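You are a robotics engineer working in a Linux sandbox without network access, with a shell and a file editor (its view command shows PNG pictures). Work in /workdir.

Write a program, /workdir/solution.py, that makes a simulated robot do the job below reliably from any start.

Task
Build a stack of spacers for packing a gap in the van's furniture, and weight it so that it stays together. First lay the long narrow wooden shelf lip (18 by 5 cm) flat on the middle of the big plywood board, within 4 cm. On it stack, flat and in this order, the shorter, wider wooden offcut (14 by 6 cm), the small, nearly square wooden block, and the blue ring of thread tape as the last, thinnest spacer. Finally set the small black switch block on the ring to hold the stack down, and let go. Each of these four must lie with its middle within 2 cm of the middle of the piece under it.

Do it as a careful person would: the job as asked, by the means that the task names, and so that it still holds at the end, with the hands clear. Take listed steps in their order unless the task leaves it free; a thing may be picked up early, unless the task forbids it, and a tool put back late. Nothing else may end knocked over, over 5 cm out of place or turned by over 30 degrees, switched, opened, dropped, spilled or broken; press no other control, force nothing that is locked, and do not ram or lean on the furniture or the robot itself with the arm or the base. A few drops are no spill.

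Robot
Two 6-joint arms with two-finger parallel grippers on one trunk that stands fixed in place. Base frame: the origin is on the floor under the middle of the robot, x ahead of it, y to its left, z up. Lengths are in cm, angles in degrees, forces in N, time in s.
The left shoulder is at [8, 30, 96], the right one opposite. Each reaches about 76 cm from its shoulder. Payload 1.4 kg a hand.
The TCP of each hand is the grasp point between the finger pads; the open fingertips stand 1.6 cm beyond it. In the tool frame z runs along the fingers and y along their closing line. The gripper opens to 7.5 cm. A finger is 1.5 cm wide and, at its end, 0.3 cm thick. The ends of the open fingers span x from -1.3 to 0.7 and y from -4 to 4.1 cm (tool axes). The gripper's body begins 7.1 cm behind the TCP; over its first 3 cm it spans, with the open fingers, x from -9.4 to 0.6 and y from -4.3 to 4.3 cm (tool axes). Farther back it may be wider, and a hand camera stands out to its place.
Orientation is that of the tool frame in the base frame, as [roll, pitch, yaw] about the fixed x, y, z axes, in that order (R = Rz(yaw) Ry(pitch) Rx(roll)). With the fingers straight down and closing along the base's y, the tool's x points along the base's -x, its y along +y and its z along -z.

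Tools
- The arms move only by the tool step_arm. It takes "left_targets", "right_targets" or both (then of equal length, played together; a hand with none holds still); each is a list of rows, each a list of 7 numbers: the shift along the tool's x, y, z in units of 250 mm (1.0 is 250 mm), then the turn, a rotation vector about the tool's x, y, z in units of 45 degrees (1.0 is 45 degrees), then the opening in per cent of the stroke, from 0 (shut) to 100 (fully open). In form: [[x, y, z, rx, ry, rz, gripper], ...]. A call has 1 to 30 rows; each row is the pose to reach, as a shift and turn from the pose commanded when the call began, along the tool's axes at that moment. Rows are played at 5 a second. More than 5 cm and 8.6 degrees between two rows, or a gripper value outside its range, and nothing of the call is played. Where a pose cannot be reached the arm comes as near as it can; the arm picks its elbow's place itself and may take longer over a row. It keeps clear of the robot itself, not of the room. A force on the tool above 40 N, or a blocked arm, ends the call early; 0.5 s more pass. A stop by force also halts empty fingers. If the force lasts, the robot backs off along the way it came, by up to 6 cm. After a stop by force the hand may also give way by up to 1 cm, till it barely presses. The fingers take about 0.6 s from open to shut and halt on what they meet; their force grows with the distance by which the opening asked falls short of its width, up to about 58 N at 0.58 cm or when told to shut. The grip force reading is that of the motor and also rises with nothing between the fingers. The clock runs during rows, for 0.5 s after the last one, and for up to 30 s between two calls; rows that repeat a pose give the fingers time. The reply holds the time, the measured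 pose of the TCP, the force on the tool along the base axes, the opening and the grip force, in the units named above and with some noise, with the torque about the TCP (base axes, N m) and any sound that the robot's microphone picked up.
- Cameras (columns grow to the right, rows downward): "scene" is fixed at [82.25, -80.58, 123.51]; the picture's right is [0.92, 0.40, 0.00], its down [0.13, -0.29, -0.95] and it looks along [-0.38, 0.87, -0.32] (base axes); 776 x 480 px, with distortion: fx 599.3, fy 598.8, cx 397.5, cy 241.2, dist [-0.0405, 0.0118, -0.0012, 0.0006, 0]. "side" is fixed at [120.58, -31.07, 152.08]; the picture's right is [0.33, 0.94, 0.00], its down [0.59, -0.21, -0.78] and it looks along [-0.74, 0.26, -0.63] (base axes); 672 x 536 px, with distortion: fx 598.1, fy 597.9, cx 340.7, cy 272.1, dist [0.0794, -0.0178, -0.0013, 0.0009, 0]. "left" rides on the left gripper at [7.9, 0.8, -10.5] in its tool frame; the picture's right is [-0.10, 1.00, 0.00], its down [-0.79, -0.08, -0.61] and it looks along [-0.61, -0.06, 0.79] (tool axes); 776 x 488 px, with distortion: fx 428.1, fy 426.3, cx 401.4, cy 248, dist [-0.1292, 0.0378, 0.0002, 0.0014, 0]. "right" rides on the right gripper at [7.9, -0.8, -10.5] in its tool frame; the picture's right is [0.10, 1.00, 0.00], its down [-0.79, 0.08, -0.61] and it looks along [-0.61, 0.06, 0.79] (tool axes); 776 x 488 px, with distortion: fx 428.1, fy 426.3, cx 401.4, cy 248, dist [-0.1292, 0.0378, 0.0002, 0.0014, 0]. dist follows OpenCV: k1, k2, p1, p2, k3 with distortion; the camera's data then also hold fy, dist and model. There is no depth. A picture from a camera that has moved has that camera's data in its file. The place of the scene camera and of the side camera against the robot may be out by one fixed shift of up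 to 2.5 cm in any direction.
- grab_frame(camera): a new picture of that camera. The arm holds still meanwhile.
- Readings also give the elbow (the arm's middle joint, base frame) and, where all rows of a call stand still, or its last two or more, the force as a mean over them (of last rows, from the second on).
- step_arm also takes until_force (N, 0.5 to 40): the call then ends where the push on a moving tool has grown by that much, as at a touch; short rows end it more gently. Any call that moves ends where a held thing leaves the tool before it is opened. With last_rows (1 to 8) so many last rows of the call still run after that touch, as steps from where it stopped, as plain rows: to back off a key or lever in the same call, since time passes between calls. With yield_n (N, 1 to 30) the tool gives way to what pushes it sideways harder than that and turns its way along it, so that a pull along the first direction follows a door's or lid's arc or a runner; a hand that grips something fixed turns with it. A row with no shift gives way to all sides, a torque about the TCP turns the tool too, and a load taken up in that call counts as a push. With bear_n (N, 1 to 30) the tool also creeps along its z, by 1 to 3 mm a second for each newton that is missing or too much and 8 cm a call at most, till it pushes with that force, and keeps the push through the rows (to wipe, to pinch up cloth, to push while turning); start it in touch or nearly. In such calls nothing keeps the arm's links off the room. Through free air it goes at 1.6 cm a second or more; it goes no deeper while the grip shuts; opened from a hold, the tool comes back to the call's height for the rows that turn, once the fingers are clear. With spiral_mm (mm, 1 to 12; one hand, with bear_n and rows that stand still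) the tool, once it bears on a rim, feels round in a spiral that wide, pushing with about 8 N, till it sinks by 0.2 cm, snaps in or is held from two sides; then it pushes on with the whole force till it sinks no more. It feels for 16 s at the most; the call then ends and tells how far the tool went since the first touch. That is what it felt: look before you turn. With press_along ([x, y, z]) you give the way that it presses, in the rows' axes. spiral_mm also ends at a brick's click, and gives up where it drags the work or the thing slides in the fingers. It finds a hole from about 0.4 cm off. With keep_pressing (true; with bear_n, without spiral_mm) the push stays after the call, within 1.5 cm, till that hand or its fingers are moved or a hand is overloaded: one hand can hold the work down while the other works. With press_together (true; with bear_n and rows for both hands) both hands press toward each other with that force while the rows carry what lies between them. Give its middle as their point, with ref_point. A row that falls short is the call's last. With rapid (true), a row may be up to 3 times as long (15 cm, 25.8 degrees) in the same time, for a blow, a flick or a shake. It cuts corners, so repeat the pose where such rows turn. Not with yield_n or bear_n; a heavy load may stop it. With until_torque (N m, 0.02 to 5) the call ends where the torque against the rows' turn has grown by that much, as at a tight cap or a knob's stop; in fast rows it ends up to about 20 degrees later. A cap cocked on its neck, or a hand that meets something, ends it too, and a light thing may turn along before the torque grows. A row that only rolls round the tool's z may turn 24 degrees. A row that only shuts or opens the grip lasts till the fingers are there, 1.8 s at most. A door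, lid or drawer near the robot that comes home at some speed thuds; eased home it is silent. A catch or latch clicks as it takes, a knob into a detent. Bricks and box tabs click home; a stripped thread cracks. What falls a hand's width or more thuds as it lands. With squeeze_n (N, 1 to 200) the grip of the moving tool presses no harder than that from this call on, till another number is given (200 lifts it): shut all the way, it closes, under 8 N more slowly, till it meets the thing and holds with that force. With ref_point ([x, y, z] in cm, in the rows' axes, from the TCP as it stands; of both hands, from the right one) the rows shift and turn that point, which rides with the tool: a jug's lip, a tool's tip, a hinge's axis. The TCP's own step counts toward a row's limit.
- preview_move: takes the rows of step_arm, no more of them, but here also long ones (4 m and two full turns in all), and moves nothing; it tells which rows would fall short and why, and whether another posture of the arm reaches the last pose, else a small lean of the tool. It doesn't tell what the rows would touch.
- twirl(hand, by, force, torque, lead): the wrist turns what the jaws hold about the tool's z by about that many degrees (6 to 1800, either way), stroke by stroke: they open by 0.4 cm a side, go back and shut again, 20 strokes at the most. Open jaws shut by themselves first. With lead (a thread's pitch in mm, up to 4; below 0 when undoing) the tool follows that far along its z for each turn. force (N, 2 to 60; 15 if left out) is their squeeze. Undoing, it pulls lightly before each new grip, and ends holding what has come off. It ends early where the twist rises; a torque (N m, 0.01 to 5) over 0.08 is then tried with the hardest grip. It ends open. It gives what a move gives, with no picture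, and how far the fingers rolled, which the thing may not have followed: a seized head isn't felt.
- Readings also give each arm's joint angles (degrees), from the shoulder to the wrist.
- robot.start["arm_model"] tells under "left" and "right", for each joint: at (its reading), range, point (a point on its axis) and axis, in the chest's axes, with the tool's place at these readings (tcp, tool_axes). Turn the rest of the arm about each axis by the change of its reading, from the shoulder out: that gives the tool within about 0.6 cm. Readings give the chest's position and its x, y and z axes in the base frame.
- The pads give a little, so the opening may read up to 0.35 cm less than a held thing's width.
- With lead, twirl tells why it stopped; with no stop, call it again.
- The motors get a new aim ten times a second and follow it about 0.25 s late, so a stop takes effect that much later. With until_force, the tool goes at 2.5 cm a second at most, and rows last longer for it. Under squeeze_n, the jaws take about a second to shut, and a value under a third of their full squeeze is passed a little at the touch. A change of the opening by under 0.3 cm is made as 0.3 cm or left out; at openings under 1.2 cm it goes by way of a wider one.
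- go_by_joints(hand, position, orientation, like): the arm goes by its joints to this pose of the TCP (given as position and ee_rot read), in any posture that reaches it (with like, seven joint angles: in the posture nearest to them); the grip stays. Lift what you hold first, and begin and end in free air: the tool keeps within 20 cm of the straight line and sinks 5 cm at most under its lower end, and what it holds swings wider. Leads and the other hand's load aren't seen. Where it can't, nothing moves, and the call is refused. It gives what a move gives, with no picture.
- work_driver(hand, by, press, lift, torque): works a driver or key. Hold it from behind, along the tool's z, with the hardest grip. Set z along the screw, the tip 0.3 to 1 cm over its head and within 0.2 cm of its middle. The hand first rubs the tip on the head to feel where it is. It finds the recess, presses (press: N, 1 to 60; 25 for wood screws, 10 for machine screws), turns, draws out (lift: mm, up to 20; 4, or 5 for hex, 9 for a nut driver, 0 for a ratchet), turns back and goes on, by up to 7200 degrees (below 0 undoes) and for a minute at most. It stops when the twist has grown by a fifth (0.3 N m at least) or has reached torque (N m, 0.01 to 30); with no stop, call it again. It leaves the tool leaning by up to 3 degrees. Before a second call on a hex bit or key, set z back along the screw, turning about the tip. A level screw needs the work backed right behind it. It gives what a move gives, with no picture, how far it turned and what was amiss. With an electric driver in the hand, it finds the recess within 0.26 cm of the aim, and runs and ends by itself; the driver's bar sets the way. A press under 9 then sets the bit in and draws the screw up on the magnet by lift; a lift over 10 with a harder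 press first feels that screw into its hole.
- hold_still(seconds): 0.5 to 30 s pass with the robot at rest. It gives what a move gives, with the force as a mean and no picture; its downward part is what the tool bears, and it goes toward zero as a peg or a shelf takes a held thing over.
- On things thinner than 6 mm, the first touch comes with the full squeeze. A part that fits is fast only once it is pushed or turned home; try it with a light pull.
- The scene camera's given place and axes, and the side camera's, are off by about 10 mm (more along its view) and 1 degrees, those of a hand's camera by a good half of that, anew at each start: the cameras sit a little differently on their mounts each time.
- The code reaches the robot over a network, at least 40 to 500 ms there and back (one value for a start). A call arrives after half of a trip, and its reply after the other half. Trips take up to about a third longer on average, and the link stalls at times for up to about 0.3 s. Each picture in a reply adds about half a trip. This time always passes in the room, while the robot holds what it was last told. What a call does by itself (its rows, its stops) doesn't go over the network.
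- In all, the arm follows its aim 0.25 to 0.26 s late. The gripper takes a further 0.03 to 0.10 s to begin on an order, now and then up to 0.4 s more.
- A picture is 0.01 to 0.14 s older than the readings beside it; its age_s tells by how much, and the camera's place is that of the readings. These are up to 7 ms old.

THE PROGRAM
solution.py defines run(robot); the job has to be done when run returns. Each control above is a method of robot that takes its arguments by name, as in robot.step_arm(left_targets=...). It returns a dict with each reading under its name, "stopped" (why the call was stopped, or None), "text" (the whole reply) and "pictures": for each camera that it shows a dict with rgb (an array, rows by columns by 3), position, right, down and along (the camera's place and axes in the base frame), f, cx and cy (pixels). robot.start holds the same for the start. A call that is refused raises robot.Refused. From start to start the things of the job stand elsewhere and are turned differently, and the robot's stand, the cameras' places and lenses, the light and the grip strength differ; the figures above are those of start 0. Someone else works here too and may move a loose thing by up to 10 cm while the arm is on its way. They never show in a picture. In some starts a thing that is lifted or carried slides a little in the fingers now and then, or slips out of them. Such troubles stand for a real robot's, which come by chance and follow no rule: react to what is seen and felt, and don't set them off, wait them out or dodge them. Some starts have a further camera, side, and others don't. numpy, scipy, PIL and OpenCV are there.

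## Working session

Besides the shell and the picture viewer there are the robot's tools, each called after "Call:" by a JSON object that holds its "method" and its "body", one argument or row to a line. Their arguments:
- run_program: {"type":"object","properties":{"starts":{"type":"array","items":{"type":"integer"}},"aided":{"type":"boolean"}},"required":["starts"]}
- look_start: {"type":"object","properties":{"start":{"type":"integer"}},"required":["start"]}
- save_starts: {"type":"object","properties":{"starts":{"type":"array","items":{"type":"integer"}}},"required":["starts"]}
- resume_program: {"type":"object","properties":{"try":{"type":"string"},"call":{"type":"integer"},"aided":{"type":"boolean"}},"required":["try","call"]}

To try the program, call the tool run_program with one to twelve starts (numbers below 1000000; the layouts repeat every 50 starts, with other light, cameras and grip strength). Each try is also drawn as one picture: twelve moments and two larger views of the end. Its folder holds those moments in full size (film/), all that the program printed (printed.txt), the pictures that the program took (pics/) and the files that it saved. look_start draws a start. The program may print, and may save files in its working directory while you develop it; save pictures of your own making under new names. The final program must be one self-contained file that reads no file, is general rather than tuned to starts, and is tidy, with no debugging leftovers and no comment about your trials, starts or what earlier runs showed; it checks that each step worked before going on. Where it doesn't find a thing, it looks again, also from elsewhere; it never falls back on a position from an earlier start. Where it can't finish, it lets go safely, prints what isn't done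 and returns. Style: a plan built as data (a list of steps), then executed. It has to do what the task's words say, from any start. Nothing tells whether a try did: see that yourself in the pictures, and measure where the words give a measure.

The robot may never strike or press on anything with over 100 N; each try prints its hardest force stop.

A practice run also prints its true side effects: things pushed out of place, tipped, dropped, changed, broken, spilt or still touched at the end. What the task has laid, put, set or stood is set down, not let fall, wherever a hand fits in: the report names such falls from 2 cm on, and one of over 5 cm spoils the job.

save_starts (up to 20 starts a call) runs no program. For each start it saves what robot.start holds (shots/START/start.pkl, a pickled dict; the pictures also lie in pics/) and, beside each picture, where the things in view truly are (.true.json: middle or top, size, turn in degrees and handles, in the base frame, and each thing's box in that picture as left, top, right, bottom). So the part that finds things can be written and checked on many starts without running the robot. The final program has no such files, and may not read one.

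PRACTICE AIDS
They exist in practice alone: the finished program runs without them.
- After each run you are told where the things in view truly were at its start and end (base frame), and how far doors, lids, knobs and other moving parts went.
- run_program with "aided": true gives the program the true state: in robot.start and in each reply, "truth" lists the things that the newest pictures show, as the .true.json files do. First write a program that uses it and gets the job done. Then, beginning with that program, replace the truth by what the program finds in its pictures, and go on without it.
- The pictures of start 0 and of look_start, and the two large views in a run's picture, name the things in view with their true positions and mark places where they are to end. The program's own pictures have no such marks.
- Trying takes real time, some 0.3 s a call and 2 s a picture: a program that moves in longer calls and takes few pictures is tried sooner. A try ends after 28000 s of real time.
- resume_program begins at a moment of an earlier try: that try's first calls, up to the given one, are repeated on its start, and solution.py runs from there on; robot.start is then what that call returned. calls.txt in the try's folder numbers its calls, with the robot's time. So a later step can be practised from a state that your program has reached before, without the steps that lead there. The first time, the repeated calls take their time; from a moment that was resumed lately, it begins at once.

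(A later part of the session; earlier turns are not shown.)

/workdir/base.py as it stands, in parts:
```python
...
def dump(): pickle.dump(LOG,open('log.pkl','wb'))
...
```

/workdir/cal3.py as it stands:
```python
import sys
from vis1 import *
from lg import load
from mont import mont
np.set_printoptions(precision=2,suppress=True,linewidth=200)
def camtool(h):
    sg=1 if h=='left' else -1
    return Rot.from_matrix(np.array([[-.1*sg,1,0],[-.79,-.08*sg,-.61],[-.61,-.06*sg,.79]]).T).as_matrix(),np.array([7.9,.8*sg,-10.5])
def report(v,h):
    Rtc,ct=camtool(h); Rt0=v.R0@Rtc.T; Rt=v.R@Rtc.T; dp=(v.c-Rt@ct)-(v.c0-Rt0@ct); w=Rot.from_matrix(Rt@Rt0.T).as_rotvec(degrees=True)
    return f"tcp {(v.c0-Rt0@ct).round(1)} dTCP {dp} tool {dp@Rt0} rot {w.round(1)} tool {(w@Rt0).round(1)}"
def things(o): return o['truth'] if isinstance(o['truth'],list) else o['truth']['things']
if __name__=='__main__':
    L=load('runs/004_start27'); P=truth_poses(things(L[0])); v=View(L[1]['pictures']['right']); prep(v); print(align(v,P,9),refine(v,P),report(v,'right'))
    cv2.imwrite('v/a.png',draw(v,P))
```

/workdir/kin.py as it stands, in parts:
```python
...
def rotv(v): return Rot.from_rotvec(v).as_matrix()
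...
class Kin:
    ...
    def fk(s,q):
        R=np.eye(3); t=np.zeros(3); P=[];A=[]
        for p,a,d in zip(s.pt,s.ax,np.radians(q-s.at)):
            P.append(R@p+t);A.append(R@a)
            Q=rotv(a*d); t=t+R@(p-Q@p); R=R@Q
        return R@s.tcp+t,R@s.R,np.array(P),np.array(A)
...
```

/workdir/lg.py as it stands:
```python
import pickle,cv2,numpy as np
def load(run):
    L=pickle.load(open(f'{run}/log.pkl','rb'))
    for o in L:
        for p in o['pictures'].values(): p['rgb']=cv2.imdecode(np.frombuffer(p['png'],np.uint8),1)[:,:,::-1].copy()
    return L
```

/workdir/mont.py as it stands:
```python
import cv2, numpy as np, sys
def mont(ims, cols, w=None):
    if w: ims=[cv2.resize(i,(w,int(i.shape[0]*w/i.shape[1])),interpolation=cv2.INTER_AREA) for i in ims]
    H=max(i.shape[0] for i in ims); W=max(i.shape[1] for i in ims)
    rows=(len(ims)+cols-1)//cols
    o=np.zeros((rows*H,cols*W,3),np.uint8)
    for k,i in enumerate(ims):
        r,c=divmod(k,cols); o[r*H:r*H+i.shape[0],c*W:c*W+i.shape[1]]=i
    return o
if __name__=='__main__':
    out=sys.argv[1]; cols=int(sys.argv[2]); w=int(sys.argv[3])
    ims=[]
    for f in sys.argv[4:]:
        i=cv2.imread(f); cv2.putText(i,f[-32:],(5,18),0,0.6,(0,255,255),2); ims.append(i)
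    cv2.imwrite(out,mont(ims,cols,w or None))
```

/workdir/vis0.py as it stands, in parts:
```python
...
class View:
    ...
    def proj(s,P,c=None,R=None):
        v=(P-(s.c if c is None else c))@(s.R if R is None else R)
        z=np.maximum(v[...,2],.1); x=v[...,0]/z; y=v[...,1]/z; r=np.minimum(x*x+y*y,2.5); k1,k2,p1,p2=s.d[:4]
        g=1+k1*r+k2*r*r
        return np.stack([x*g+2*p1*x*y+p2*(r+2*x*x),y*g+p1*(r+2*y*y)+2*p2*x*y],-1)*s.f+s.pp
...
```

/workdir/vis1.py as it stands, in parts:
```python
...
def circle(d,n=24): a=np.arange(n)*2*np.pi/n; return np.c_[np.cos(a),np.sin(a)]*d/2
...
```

Call:
{"method": "run_program", "body": {
  "starts": [0,27,6,2,11,16,7,21],
  "aided": true
}}

```text
start 0: the program ran to its end; ended at 110 s after 85 calls; force stops 0; side effects: none; picture: runs/005_start0/film.png
truly, at the start (base frame, cm): shelf lip middle [55.1, 29.1, 90.9], turned -144.0 degrees; plywood offcut middle [65.7, -6.8, 90.9], turned 42.0 degrees; bamboo offcut middle [60.7, -37.7, 90.9], turned 180.0 degrees; mounting block middle [53.0, -17.0, 90.9], turned 90.0 degrees; thread tape middle [53.0, -5.0, 90.8], turned 90.0 degrees; switch block middle [53.0, 7.0, 91.5], turned 90.0 degrees; first pronged nut middle [53.0, -17.0, 92.5], slid to 0.0 (shut 0.0, open 0.8); relays drawer middle [68.5, -14.3, 74.8], slid to 0.0 (shut 0.0, open 36.8); strip fuse middle [77.0, 32.0, 90.6], turned -93.0 degrees; wire connector middle [77.0, -17.0, 90.8], turned -60.0 degrees; wire connector middle [80.0, -21.0, 90.8], turned -100.0 degrees; strip fuse middle [81.0, 32.0, 90.6], turned -93.0 degrees; main bench second door middle [51.9, 34.2, 48.4], turned to 0.0 degrees (shut 0.0, open 105.0); test probe middle [81.5, 19.5, 90.5], turned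 180.0 degrees
truly, at the end (base frame, cm): shelf lip middle [55.1, 29.1, 90.9], turned -144.0 degrees; plywood offcut middle [65.7, -6.8, 90.9], turned 42.0 degrees; bamboo offcut middle [60.7, -37.7, 90.9], turned 180.0 degrees; mounting block middle [53.0, -17.0, 90.9], turned 90.0 degrees; thread tape middle [53.0, -5.0, 90.8], turned 90.0 degrees; switch block middle [53.0, 7.0, 91.5], turned 90.0 degrees; first pronged nut middle [53.0, -17.0, 92.5], slid to 0.0 (shut 0.0, open 0.8); insulating tape middle [77.0, 4.0, 90.9], turned -90.0 degrees; strip fuse middle [77.0, 32.0, 90.6], turned -93.0 degrees; wire connector middle [77.0, -17.0, 90.8], turned -60.0 degrees
truly, parts that move: first pronged nut slides from 0 (shut) to 8 (open) mm: 0 at the start, 0 to 0 on the way, 0 at the end; relays drawer slides from 0 (shut) to 368 (open) mm: 0 at the start, 0 to 0 on the way, 0 at the end; main bench second door turns from 0 (shut) to 105 (open) degrees: 0 at the start, 0 to 0 on the way, 0 at the end

start 27: the program ran to its end; ended at 90 s after 78 calls; force stops 0; side effects: none; picture: runs/005_start27/film.png
truly, at the start (base frame, cm): shelf lip middle [47.7, 27.6, 90.9], turned 31.0 degrees; plywood offcut middle [55.7, -1.8, 90.9], turned 42.0 degrees; bamboo offcut middle [48.1, -32.8, 90.9], turned 180.0 degrees; mounting block middle [43.0, -12.0, 90.9], turned 90.0 degrees; thread tape middle [43.0, 0.0, 90.8], turned 90.0 degrees; switch block middle [43.0, 12.0, 91.5], turned 90.0 degrees; first pronged nut middle [43.0, -12.0, 92.5], slid to 0.0 (shut 0.0, open 0.8); strip fuse middle [67.0, 37.0, 90.6], turned -93.0 degrees; relays drawer middle [58.5, -9.3, 74.8], slid to 0.0 (shut 0.0, open 36.8); wire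 connector middle [67.0, -12.0, 90.8], turned -60.0 degrees; strip fuse middle [71.0, 37.0, 90.6], turned -93.0 degrees; pliers drawer middle [58.8, -57.8, 76.5], slid to 0.0 (shut 0.0, open 36.8); wire connector middle [70.0, -16.0, 90.8], turned -100.0 degrees; insulating tape middle [67.0, 9.0, 90.9], turned -90.0 degrees; test probe middle [71.5, 24.5, 90.5], turned 180.0 degrees; main bench second door middle [41.9, 39.2, 48.4], turned to 0.0 degrees (shut 0.0, open 105.0)
truly, at the end (base frame, cm): shelf lip middle [47.7, 27.6, 90.9], turned 31.0 degrees; plywood offcut middle [55.7, -1.8, 90.9], turned 42.0 degrees; bamboo offcut middle [48.1, -32.8, 90.9], turned 180.0 degrees; mounting block middle [43.0, -12.0, 90.9], turned 90.0 degrees; thread tape middle [43.0, 0.0, 90.8], turned 90.0 degrees; switch block middle [43.0, 12.0, 91.5], turned 90.0 degrees; first pronged nut middle [43.0, -12.0, 92.5], slid to 0.0 (shut 0.0, open 0.8); strip fuse middle [67.0, 37.0, 90.6], turned -93.0 degrees; strip fuse middle [71.0, 37.0, 90.6], turned -93.0 degrees
truly, parts that move: first pronged nut slides from 0 (shut) to 8 (open) mm: 0 at the start, 0 to 0 on the way, 0 at the end; relays drawer slides from 0 (shut) to 368 (open) mm: 0 at the start, 0 to 0 on the way, 0 at the end; pliers drawer slides from 0 (shut) to 368 (open) mm: 0 at the start, 0 to 0 on the way, 0 at the end; main bench second door turns from 0 (shut) to 105 (open) degrees: 0 at the start, 0 to 0 on the way, 0 at the end

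start 6: the program ran to its end; ended at 101 s after 78 calls; force stops 0; side effects: none; picture: runs/005_start6/film.png
truly, at the start (base frame, cm): shelf lip middle [65.2, 40.3, 90.9], turned 69.0 degrees; plywood offcut middle [65.7, 3.2, 90.9], turned 42.0 degrees; bamboo offcut middle [61.5, -27.9, 90.9], turned 180.0 degrees; mounting block middle [53.0, -7.0, 90.9], turned 90.0 degrees; thread tape middle [53.0, 5.0, 90.8], turned 90.0 degrees; switch block middle [53.0, 17.0, 91.5], turned 90.0 degrees; first pronged nut middle [53.0, -7.0, 92.5], slid to 0.0 (shut 0.0, open 0.8); pliers drawer middle [68.8, -52.8, 76.5], slid to 0.0 (shut 0.0, open 36.8); relays drawer middle [68.5, -4.3, 74.8], slid to 0.0 (shut 0.0, open 36.8); wire connector middle [77.0, -7.0, 90.8], turned -60.0 degrees; wire connector middle [80.0, -11.0, 90.8], turned -100.0 degrees
truly, at the end (base frame, cm): shelf lip middle [65.2, 40.3, 90.9], turned 69.0 degrees; plywood offcut middle [65.7, 3.2, 90.9], turned 42.0 degrees; bamboo offcut middle [61.5, -27.9, 90.9], turned 180.0 degrees; mounting block middle [53.0, -7.0, 90.9], turned 90.0 degrees; thread tape middle [53.0, 5.0, 90.8], turned 90.0 degrees; switch block middle [53.0, 17.0, 91.5], turned 90.0 degrees; first pronged nut middle [53.0, -7.0, 92.5], slid to 0.0 (shut 0.0, open 0.8)
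truly, parts that move: first pronged nut slides from 0 (shut) to 8 (open) mm: 0 at the start, 0 to 0 on the way, 0 at the end; pliers drawer slides from 0 (shut) to 368 (open) mm: 0 at the start, 0 to 0 on the way, 0 at the end; relays drawer slides from 0 (shut) to 368 (open) mm: 0 at the start, 0 to 0 on the way, 0 at the end

start 2: the program ran to its end; ended at 105 s after 78 calls; force stops 0; side effects: none; picture: runs/005_start2/film.png
truly, at the start (base frame, cm): shelf lip middle [44.2, 35.7, 90.9], turned -163.0 degrees; plywood offcut middle [55.7, -1.8, 90.9], turned 42.0 degrees; bamboo offcut middle [45.5, -32.0, 90.9], turned 180.0 degrees; mounting block middle [43.0, -12.0, 90.9], turned 90.0 degrees; thread tape middle [43.0, 0.0, 90.8], turned 90.0 degrees; switch block middle [43.0, 12.0, 91.5], turned 90.0 degrees; first pronged nut middle [43.0, -12.0, 92.5], slid to 0.0 (shut 0.0, open 0.8); battery lead middle [66.5, 65.1, 90.9], turned -90.0 degrees; strip fuse middle [67.0, 37.0, 90.6], turned -93.0 degrees; relays drawer middle [58.5, -9.3, 74.8], slid to 0.0 (shut 0.0, open 36.8); battery lead middle [70.5, 65.1, 90.9], turned -90.0 degrees; wire connector middle [67.0, -12.0, 90.8], turned -60.0 degrees; strip fuse middle [71.0, 37.0, 90.6], turned -93.0 degrees; pliers drawer middle [58.8, -57.8, 76.5], slid to 0.0 (shut 0.0, open 36.8); wire connector middle [70.0, -16.0, 90.8], turned -100.0 degrees; battery lead middle [74.5, 65.1, 90.9], turned -90.0 degrees
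truly, at the end (base frame, cm): shelf lip middle [47.0, 28.0, 90.9], turned -161.0 degrees; plywood offcut middle [55.7, -1.8, 90.9], turned 42.0 degrees; bamboo offcut middle [45.5, -32.0, 90.9], turned 180.0 degrees; mounting block middle [43.0, -12.0, 90.9], turned 90.0 degrees; thread tape middle [43.0, 0.0, 90.8], turned 90.0 degrees; switch block middle [43.0, 12.0, 91.5], turned 90.0 degrees; first pronged nut middle [43.0, -12.0, 92.5], slid to 0.0 (shut 0.0, open 0.8); strip fuse middle [67.0, 37.0, 90.6], turned -93.0 degrees; strip fuse middle [71.0, 37.0, 90.6], turned -93.0 degrees
truly, parts that move: first pronged nut slides from 0 (shut) to 8 (open) mm: 0 at the start, 0 to 0 on the way, 0 at the end; relays drawer slides from 0 (shut) to 368 (open) mm: 0 at the start, 0 to 0 on the way, 0 at the end; pliers drawer slides from 0 (shut) to 368 (open) mm: 0 at the start, 0 to 0 on the way, 0 at the end

start 11: the program ran to its end; ended at 111 s after 78 calls; force stops 0; side effects: none; picture: runs/005_start11/film.png
truly, at the start (base frame, cm): shelf lip middle [56.9, 29.8, 90.9], turned -86.0 degrees; plywood offcut middle [60.7, -1.8, 90.9], turned 42.0 degrees; bamboo offcut middle [55.9, -36.0, 90.9], turned 180.0 degrees; mounting block middle [48.0, -12.0, 90.9], turned 90.0 degrees; thread tape middle [48.0, 0.0, 90.8], turned 90.0 degrees; switch block middle [48.0, 12.0, 91.5], turned 90.0 degrees; first pronged nut middle [48.0, -12.0, 92.5], slid to 0.0 (shut 0.0, open 0.8); relays drawer middle [63.5, -9.3, 74.8], slid to 0.0 (shut 0.0, open 36.8); strip fuse middle [72.0, 37.0, 90.6], turned -93.0 degrees; main bench second door middle [46.9, 39.2, 48.4], turned to 0.0 degrees (shut 0.0, open 105.0)
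truly, at the end (base frame, cm): shelf lip middle [56.9, 29.8, 90.9], turned -86.0 degrees; plywood offcut middle [60.7, -1.8, 90.9], turned 42.0 degrees; bamboo offcut middle [55.9, -36.0, 90.9], turned 180.0 degrees; mounting block middle [48.0, -12.0, 90.9], turned 90.0 degrees; thread tape middle [48.0, 0.0, 90.8], turned 90.0 degrees; switch block middle [48.0, 12.0, 91.5], turned 90.0 degrees; first pronged nut middle [48.0, -12.0, 92.5], slid to 0.0 (shut 0.0, open 0.8)
truly, parts that move: first pronged nut slides from 0 (shut) to 8 (open) mm: 0 at the start, 0 to 0 on the way, 0 at the end; relays drawer slides from 0 (shut) to 368 (open) mm: 0 at the start, 0 to 0 on the way, 0 at the end; main bench second door turns from 0 (shut) to 105 (open) degrees: 0 at the start, 0 to 0 on the way, 0 at the end

start 16: the program ran to its end; ended at 122 s after 78 calls; force stops 0; side effects: none; picture: runs/005_start16/film.png
truly, at the start (base frame, cm): shelf lip middle [52.9, 26.9, 90.9], turned -69.0 degrees; plywood offcut middle [55.7, -6.8, 90.9], turned 42.0 degrees; bamboo offcut middle [46.7, -32.9, 90.9], turned 180.0 degrees; mounting block middle [43.0, -17.0, 90.9], turned 90.0 degrees; thread tape middle [43.0, -5.0, 90.8], turned 90.0 degrees; switch block middle [43.0, 7.0, 91.5], turned 90.0 degrees; first pronged nut middle [43.0, -17.0, 92.5], slid to 0.0 (shut 0.0, open 0.8); relays drawer middle [58.5, -14.3, 74.8], slid to 0.0 (shut 0.0, open 36.8); strip fuse middle [67.0, 32.0, 90.6], turned -93.0 degrees; wire connector middle [67.0, -17.0, 90.8], turned -60.0 degrees; wire connector middle [70.0, -21.0, 90.8], turned -100.0 degrees; strip fuse middle [71.0, 32.0, 90.6], turned -93.0 degrees; main bench second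 door middle [41.9, 34.2, 48.4], turned to 0.0 degrees (shut 0.0, open 105.0); test probe middle [71.5, 19.5, 90.5], turned 180.0 degrees; cable lug middle [75.0, 29.9, 90.7], turned -75.0 degrees; pliers drawer middle [58.8, -62.8, 76.5], slid to 0.0 (shut 0.0, open 36.8)
truly, at the end (base frame, cm): shelf lip middle [52.9, 26.9, 90.9], turned -69.0 degrees; plywood offcut middle [55.7, -6.8, 90.9], turned 42.0 degrees; bamboo offcut middle [46.7, -32.9, 90.9], turned 180.0 degrees; mounting block middle [43.0, -17.0, 90.9], turned 90.0 degrees; thread tape middle [43.0, -5.0, 90.8], turned 90.0 degrees; switch block middle [46.1, 13.3, 91.5], turned 91.0 degrees; first pronged nut middle [43.0, -17.0, 92.5], slid to 0.0 (shut 0.0, open 0.8); strip fuse middle [67.0, 32.0, 90.6], turned -93.0 degrees; strip fuse middle [71.0, 32.0, 90.6], turned -93.0 degrees; wire connector middle [67.0, -17.0, 90.8], turned -60.0 degrees
truly, parts that move: first pronged nut slides from 0 (shut) to 8 (open) mm: 0 at the start, 0 to 0 on the way, 0 at the end; relays drawer slides from 0 (shut) to 368 (open) mm: 0 at the start, 0 to 0 on the way, 0 at the end; main bench second door turns from 0 (shut) to 105 (open) degrees: 0 at the start, 0 to 0 on the way, 0 at the end; pliers drawer slides from 0 (shut) to 368 (open) mm: 0 at the start, 0 to 0 on the way, 0 at the end

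start 7: the program ran to its end; ended at 100 s after 85 calls; force stops 0; side effects: none; picture: runs/005_start7/film.png
truly, at the start (base frame, cm): shelf lip middle [64.3, 31.8, 90.9], turned 76.0 degrees; plywood offcut middle [65.7, -1.8, 90.9], turned 42.0 degrees; bamboo offcut middle [62.7, -28.6, 90.9], turned 180.0 degrees; mounting block middle [53.0, -12.0, 90.9], turned 90.0 degrees; thread tape middle [53.0, 0.0, 90.8], turned 90.0 degrees; switch block middle [53.0, 12.0, 91.5], turned 90.0 degrees; first pronged nut middle [53.0, -12.0, 92.5], slid to 0.0 (shut 0.0, open 0.8); strip fuse middle [77.0, 37.0, 90.6], turned -93.0 degrees; relays drawer middle [68.5, -9.3, 74.8], slid to 0.0 (shut 0.0, open 36.8); wire connector middle [77.0, -12.0, 90.8], turned -60.0 degrees; pliers drawer middle [68.8, -57.8, 76.5], slid to 0.0 (shut 0.0, open 36.8); strip fuse middle [81.0, 37.0, 90.6], turned -93.0 degrees; insulating tape middle [77.0, 9.0, 90.9], turned -90.0 degrees; wire connector middle [80.0, -16.0, 90.8], turned -100.0 degrees; main bench second door middle [51.9, 39.2, 48.4], turned to 0.0 degrees (shut 0.0, open 105.0); test probe middle [81.5, 24.5, 90.5], turned 180.0 degrees
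truly, at the end (base frame, cm): shelf lip middle [64.3, 31.8, 90.9], turned 76.0 degrees; plywood offcut middle [65.7, -1.8, 90.9], turned 42.0 degrees; bamboo offcut middle [62.7, -28.6, 90.9], turned 180.0 degrees; mounting block middle [53.0, -12.0, 90.9], turned 90.0 degrees; thread tape middle [53.0, 0.0, 90.8], turned 90.0 degrees; switch block middle [53.0, 12.0, 91.5], turned 90.0 degrees; first pronged nut middle [53.0, -12.0, 92.5], slid to 0.0 (shut 0.0, open 0.8); insulating tape middle [77.0, 9.0, 90.9], turned -90.0 degrees; wire connector middle [77.0, -12.0, 90.8], turned -60.0 degrees
truly, parts that move: first pronged nut slides from 0 (shut) to 8 (open) mm: 0 at the start, 0 to 0 on the way, 0 at the end; relays drawer slides from 0 (shut) to 368 (open) mm: 0 at the start, 0 to 0 on the way, 0 at the end; pliers drawer slides from 0 (shut) to 368 (open) mm: 0 at the start, 0 to 0 on the way, 0 at the end; main bench second door turns from 0 (shut) to 105 (open) degrees: 0 at the start, 0 to 0 on the way, 0 at the end

start 21: the program ran to its end; ended at 100 s after 78 calls; force stops 0; side effects: none; picture: runs/005_start21/film.png
truly, at the start (base frame, cm): shelf lip middle [49.1, 34.3, 90.9], turned -160.0 degrees; plywood offcut middle [55.7, 3.2, 90.9], turned 42.0 degrees; bamboo offcut middle [46.7, -21.2, 90.9], turned 180.0 degrees; mounting block middle [43.0, -7.0, 90.9], turned 90.0 degrees; thread tape middle [43.0, 5.0, 90.8], turned 90.0 degrees; switch block middle [43.0, 17.0, 91.5], turned 90.0 degrees; first pronged nut middle [43.0, -7.0, 92.5], slid to 0.0 (shut 0.0, open 0.8); pliers drawer middle [58.8, -52.8, 76.5], slid to 0.0 (shut 0.0, open 36.8); strip fuse middle [67.0, 42.0, 90.6], turned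 -93.0 degrees; insulating tape middle [67.0, 14.0, 90.9], turned -90.0 degrees; relays drawer middle [58.5, -4.3, 74.8], slid to 0.0 (shut 0.0, open 36.8); test probe middle [71.5, 29.5, 90.5], turned 180.0 degrees; strip fuse middle [71.0, 42.0, 90.6], turned -93.0 degrees; wire connector middle [67.0, -7.0, 90.8], turned -60.0 degrees; test probe middle [71.5, 22.5, 90.5], turned -180.0 degrees; wire connector middle [70.0, -11.0, 90.8], turned -100.0 degrees
truly, at the end (base frame, cm): shelf lip middle [49.1, 34.3, 90.9], turned -160.0 degrees; plywood offcut middle [55.7, 3.2, 90.9], turned 42.0 degrees; bamboo offcut middle [46.7, -21.2, 90.9], turned 180.0 degrees; mounting block middle [43.0, -7.0, 90.9], turned 90.0 degrees; thread tape middle [43.0, 5.0, 90.8], turned 90.0 degrees; switch block middle [47.7, 22.9, 91.5], turned 91.0 degrees; first pronged nut middle [43.0, -7.0, 92.5], slid to 0.0 (shut 0.0, open 0.8); strip fuse middle [67.0, 42.0, 90.6], turned -93.0 degrees; pliers drawer middle [58.8, -52.8, 76.5], slid to 0.0 (shut 0.0, open 36.8); strip fuse middle [71.0, 42.0, 90.6], turned -93.0 degrees
truly, parts that move: first pronged nut slides from 0 (shut) to 8 (open) mm: 0 at the start, 0 to 0 on the way, 0 at the end; pliers drawer slides from 0 (shut) to 368 (open) mm: 0 at the start, 0 to 0 on the way, 0 at the end; relays drawer slides from 0 (shut) to 368 (open) mm: 0 at the start, 0 to 0 on the way, 0 at the end; tapes drawer slides from 0 (shut) to 368 (open) mm: 0 at the start, 0 to 0 on the way, 0 at the end
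```

```bash
cd /workdir; python3 - <<'E'
from lg import *
from mont import mont
L=load('runs/005_start7')
ims=[p['rgb'][:,:,::-1].copy() for o in L if o['tag']=='hand' for p in o['pictures'].values()]
ims+=[p['rgb'][:,:,::-1].copy() for o in L[1:8] for p in o['pictures'].values()][:6]
cv2.imwrite('v/a.png',mont(ims,3,560))
E
```

```text
(no output)
```

View /workdir/v/a.png

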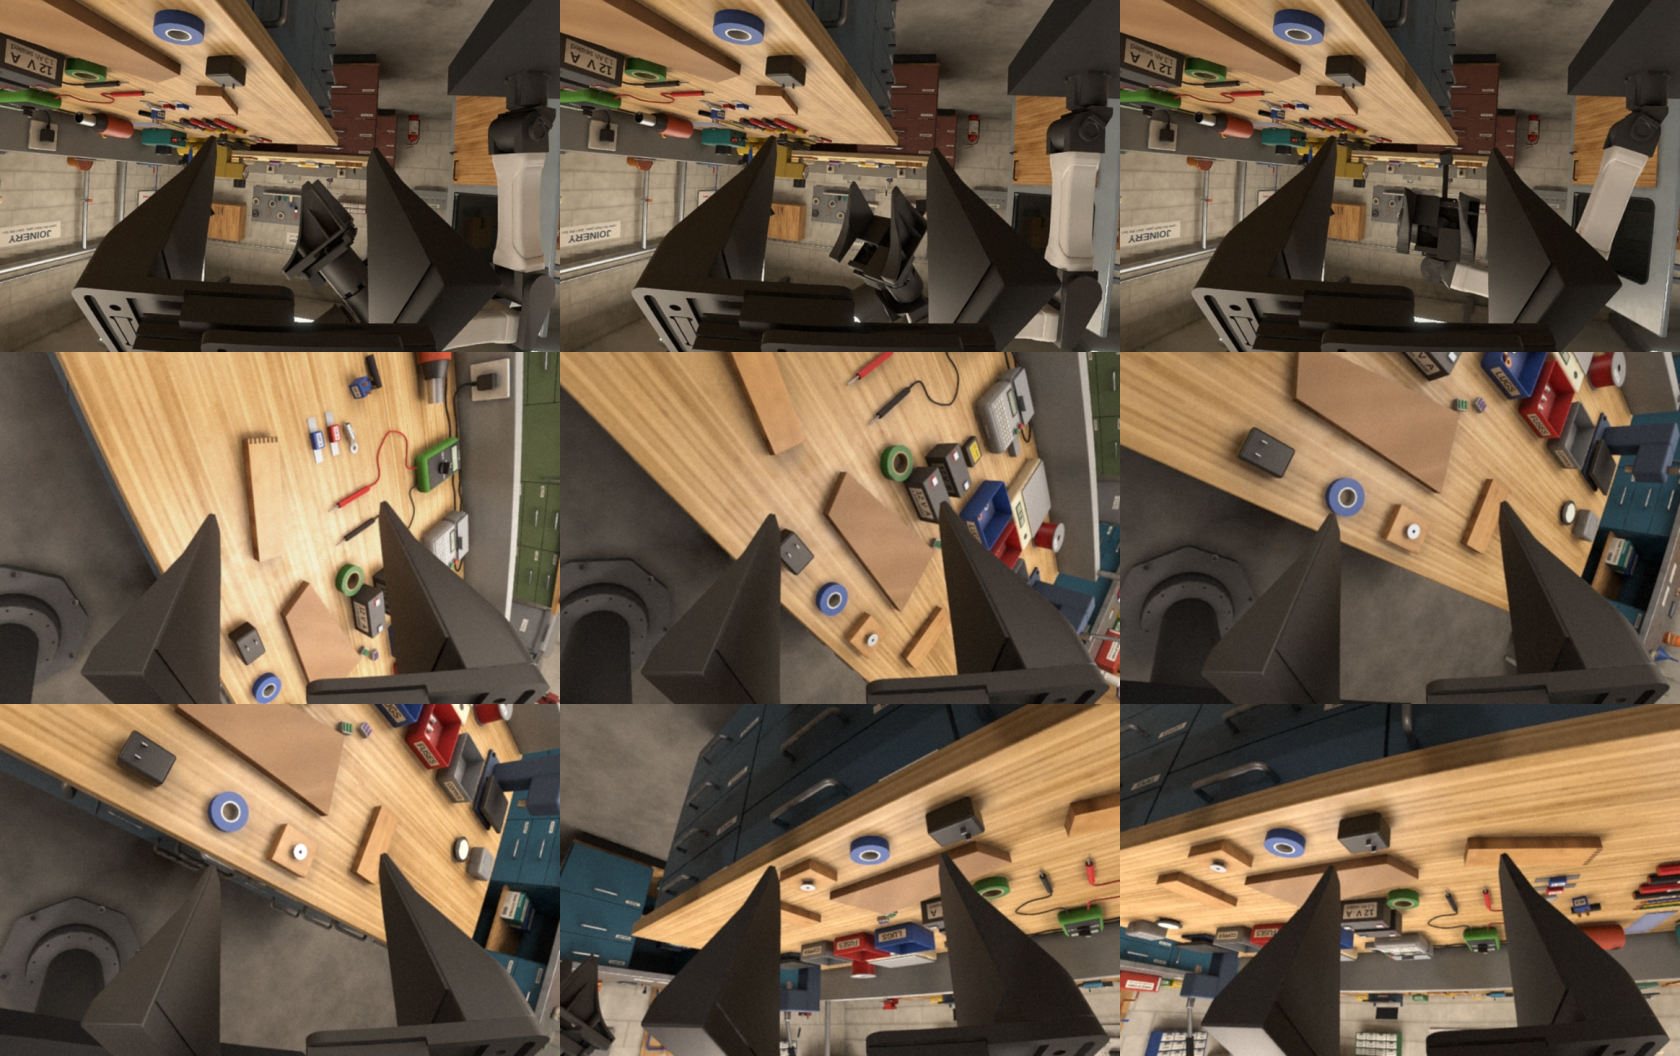

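```bash
cd /workdir; python3 - <<'E'
from lg import *
from mont import mont
from kin import *
import glob
np.set_printoptions(precision=2,suppress=True,linewidth=200)
acc={'left':[],'right':[]}
for run in sorted(glob.glob('runs/005_*')):
    L=load(run); err=[]
    for h in acc:
        K=Kin(L[0]['arm_model'][h])
        ims=[o['pictures'][h]['rgb'] for o in L[1:] if h in o['pictures'] and o['tag']!='hand']
        acc[h].append(np.percentile(np.array(ims,np.float32).mean(3),85,axis=0))
        for o in L[1:]:
            if h in o['pictures'] and o['tag']!='hand':
                p,R=K.fk(np.array(o[h+'_joint angles'])[K.idx])[:2]; err.append(np.linalg.norm(p-o[h+'_position']))
    p=L[1]['pictures']['left']; Rt=Rot.from_euler('xyz',L[1]['left_ee_rot'],degrees=True).as_matrix()
    print(run,np.max(err).round(2),p['rgb'].shape,p['f'],p['cx'],p['cy'],p['dist'],Rt.T@(p['position']-L[1]['left_position']),Rt.T@p['along'])
    del L
ims=[]
for h in acc:
    m=np.mean([a>0.5*np.percentile(a[:150],50) for a in acc[h]],0)
    ims.append(cv2.cvtColor((m*255).astype(np.uint8),cv2.COLOR_GRAY2BGR)); a=acc[h][1]; ims.append(cv2.cvtColor(np.clip(a*2,0,255).astype(np.uint8),cv2.COLOR_GRAY2BGR))
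cv2.imwrite('v/a.png',mont(ims,2)); pickle.dump(acc,open('fing.pkl','wb'))
E
```

```text
runs/005_start0 0.08 (488, 776, 3) 428.1 401.4 248.0 [-0.13  0.04  0.    0.    0.  ] [  7.98   0.79 -10.47] [-0.61 -0.06  0.79]
runs/005_start11 0.1 (488, 776, 3) 428.1 401.4 248.0 [-0.13  0.04  0.    0.    0.  ] [  7.99   0.76 -10.55] [-0.61 -0.06  0.79]
runs/005_start16 0.08 (488, 776, 3) 428.1 401.4 248.0 [-0.13  0.04  0.    0.    0.  ] [  7.97   0.81 -10.45] [-0.61 -0.06  0.79]
runs/005_start2 0.09 (488, 776, 3) 428.1 401.4 248.0 [-0.13  0.04  0.    0.    0.  ] [  7.94   0.8  -10.38] [-0.61 -0.06  0.79]
runs/005_start21 0.08 (488, 776, 3) 428.1 401.4 248.0 [-0.13  0.04  0.    0.    0.  ] [  7.92   0.83 -10.47] [-0.61 -0.06  0.79]
runs/005_start27 0.06 (488, 776, 3) 428.1 401.4 248.0 [-0.13  0.04  0.    0.    0.  ] [  7.97   0.85 -10.44] [-0.61 -0.06  0.79]
runs/005_start6 0.08 (488, 776, 3) 428.1 401.4 248.0 [-0.13  0.04  0.    0.    0.  ] [  7.87   0.78 -10.51] [-0.61 -0.06  0.79]
runs/005_start7 0.07 (488, 776, 3) 428.1 401.4 248.0 [-0.13  0.04  0.    0.    0.  ] [  7.93   0.85 -10.47] [-0.61 -0.06  0.79]
```

View /workdir/v/a.png

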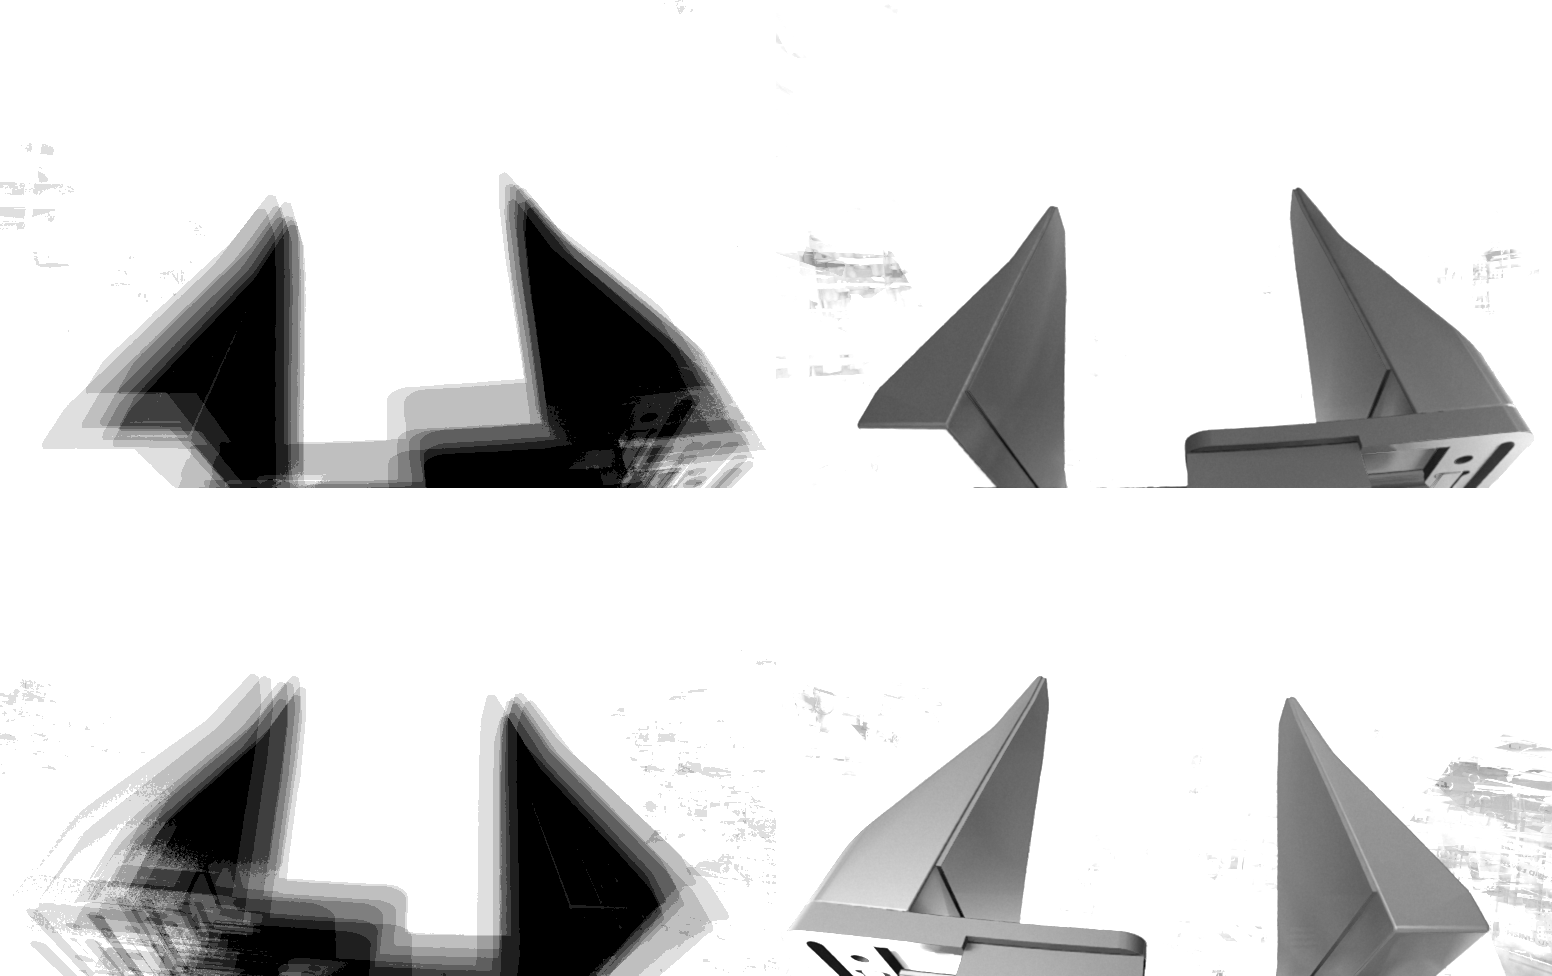

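```bash
cd /workdir; cat > cal4.py <<'E'
from cal3 import *
import pickle
from scipy.optimize import least_squares
from scipy.ndimage import map_coordinates, distance_transform_edt as edt, label
acc=pickle.load(open('fing.pkl','rb')); d=pickle.load(open('shots/0/start.pkl','rb'))
v=View(d['pictures']['left']); D=[]
for h in acc:
    for a in acc[h]:
        bg=cv2.dilate(a,np.ones((9,9))); fg=cv2.erode(a,np.ones((9,9)))
        m=np.where(bg-fg>40,a<(bg+fg)/2,a<.6*np.percentile(a[:150],50)); m=cv2.morphologyEx(m.astype(np.uint8),cv2.MORPH_OPEN,np.ones((3,3)))>0
        D.append((h,cv2.GaussianBlur(np.where(m,.5-edt(m),edt(~m)-.5),(0,0),1)))
def model(s):
    inner=np.array([[s[0],3.75,1.6],[s[1],3.75,s[2]],[s[3],3.75,-1.5]]); outer=np.array([[s[4],s[5],1.6],[s[6],s[7],s[8]],[s[9],s[10],-4]])
    P=[]
    for pl,ns in ((inner,(4,14)),(outer,(8,14))):
        for k in range(2): P+=list(np.linspace(pl[k],pl[k+1],ns[k]+2)[1:-1])
    P.append([s[4],3.87,1.6]); P=np.array(P); return np.vstack([P,P*[1,-1,1]]),inner,outer
def res(x):
    s=x[:11]; P=model(s)[0]; r=[]
    for k,(h,dd) in enumerate(D):
        m=x[11+6*k:17+6*k]; R,c=camtool(h); u=v.proj(P,c+[.03,0,.02]+m[:3],rotv(np.radians(m[3:]))@R)
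        e=map_coordinates(dd,[u[:,1],u[:,0]],order=1,mode='nearest'); r+=[np.sign(e)*np.sqrt(2*sc*(np.sqrt(sc*sc+e*e)-sc)),m[:3]/.35,m[3:]/.5]
    r.append([(s[4]-.6)/.1,(s[6]-.6)/.2,(s[9]-.6)/.3]); return np.concatenate(r)
x=np.r_[.3,-.6,1.4,-5,.6,4.05,.6,4.5,-.3,.6,5.8,np.zeros(96)]
for sc in (10,2,.7):
    o=least_squares(res,x,max_nfev=40); x=o.x; print(np.sqrt(np.mean(o.fun**2)),model(x[:11])[1:],)
M=x[11:].reshape(-1,6); print(M, M[:8].mean(0),M[8:].mean(0),M.std(0))
ims=[]
for k in (1,9):
    h,dd=D[k]; m=M[k]; R,c=camtool(h); im=cv2.cvtColor(np.clip(acc[h][1]*2,0,255).astype(np.uint8),8)
    for u in v.proj(model(x[:11])[0],c+[.03,0,.02]+m[:3],rotv(np.radians(m[3:]))@R): cv2.circle(im,tuple(np.rint(u).astype(int).tolist()),1,(0,0,255),-1)
    ims.append(im[150:])
cv2.imwrite('v/a.png',mont(ims,2))
# back-project the other outline points of the left hand for the mask
m=M[1]; R,c=camtool('left'); c=c+m[:3]; R=rotv(np.radians(m[3:]))@R
for u in ((100,393),(83,424),(171,427),(685,335),(735,405),(757,437),(410,432),(410,487)):
    n=cv2.undistortPoints(np.array([[u]],float),np.array([[v.f[0],0,v.pp[0]],[0,v.f[1],v.pp[1]],[0,0,1]]),v.d)[0,0]; r=R@np.r_[n,1]; print(u,c+r*(.6-c[0])/r[0])
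E
python3 cal4.py
```

```text
0.7092118692588709 (array([[ 0.45,  3.75,  1.6 ],
       [-0.77,  3.75,  1.47],
       [-2.98,  3.75, -1.5 ]]), array([[ 0.41,  4.08,  1.6 ],
       [ 1.03,  4.18, -1.89],
       [ 1.29,  4.75, -4.  ]]))
0.6718525235313371 (array([[ 0.46,  3.75,  1.6 ],
       [-0.76,  3.75,  1.51],
       [-3.01,  3.75, -1.5 ]]), array([[ 0.43,  4.07,  1.6 ],
       [ 0.97,  4.2 , -1.79],
       [ 1.28,  4.77, -4.  ]]))
0.5972589000978871 (array([[ 0.49,  3.75,  1.6 ],
       [-0.76,  3.75,  1.51],
       [-3.01,  3.75, -1.5 ]]), array([[ 0.45,  4.07,  1.6 ],
       [ 0.89,  4.26, -1.64],
       [ 1.2 ,  4.88, -4.  ]]))
[[-0.19 -0.35  0.38 -0.1   0.1  -0.6 ]
 [-0.47 -0.16  0.37 -0.52 -0.31 -0.75]
 [ 0.16 -0.24 -0.13 -0.28  0.5  -0.22]
 [ 0.07  0.08 -0.12 -0.27  0.32 -0.54]
 [-0.82  0.07  0.89 -1.15 -0.33 -0.32]
 [-0.53  0.16 -0.43 -1.09 -0.39 -0.19]
 [ 0.   -0.04 -0.82 -0.45 -0.03 -0.45]
 [ 0.1  -0.29  0.37  0.41  0.32 -0.35]
 [ 0.68  0.29 -0.47  0.21  0.61  0.14]
 [-0.53  0.46  0.68  0.12 -0.41  0.09]
 [ 0.53 -0.    0.38 -4.1  -2.66 -0.55]
 [ 0.81 -0.01 -1.01  0.59  0.67  0.17]
 [ 0.07  0.31 -0.31  0.38  0.17  0.36]
 [ 0.6  -0.13 -1.11  0.44  0.34  0.58]
 [-0.32 -0.1   0.28  0.08  0.1   0.66]
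 [-0.01 -0.1  -0.7   0.06  0.18  0.57]] [-0.21 -0.1   0.06 -0.43  0.02 -0.43] [ 0.23  0.09 -0.28 -0.28 -0.13  0.25] [0.46 0.22 0.59 1.09 0.75 0.45]
(100, 393) [ 0.6  -6.16 -5.47]
(83, 424) [ 0.6  -6.14 -6.18]
(171, 427) [ 0.6  -4.21 -6.24]
(685, 335) [ 0.6   5.8  -4.88]
(735, 405) [ 0.6   5.89 -6.49]
(757, 437) [ 0.6   5.9  -7.09]
(410, 432) [ 0.6   0.23 -6.46]
(410, 487) [ 0.6   0.21 -7.4 ]
```

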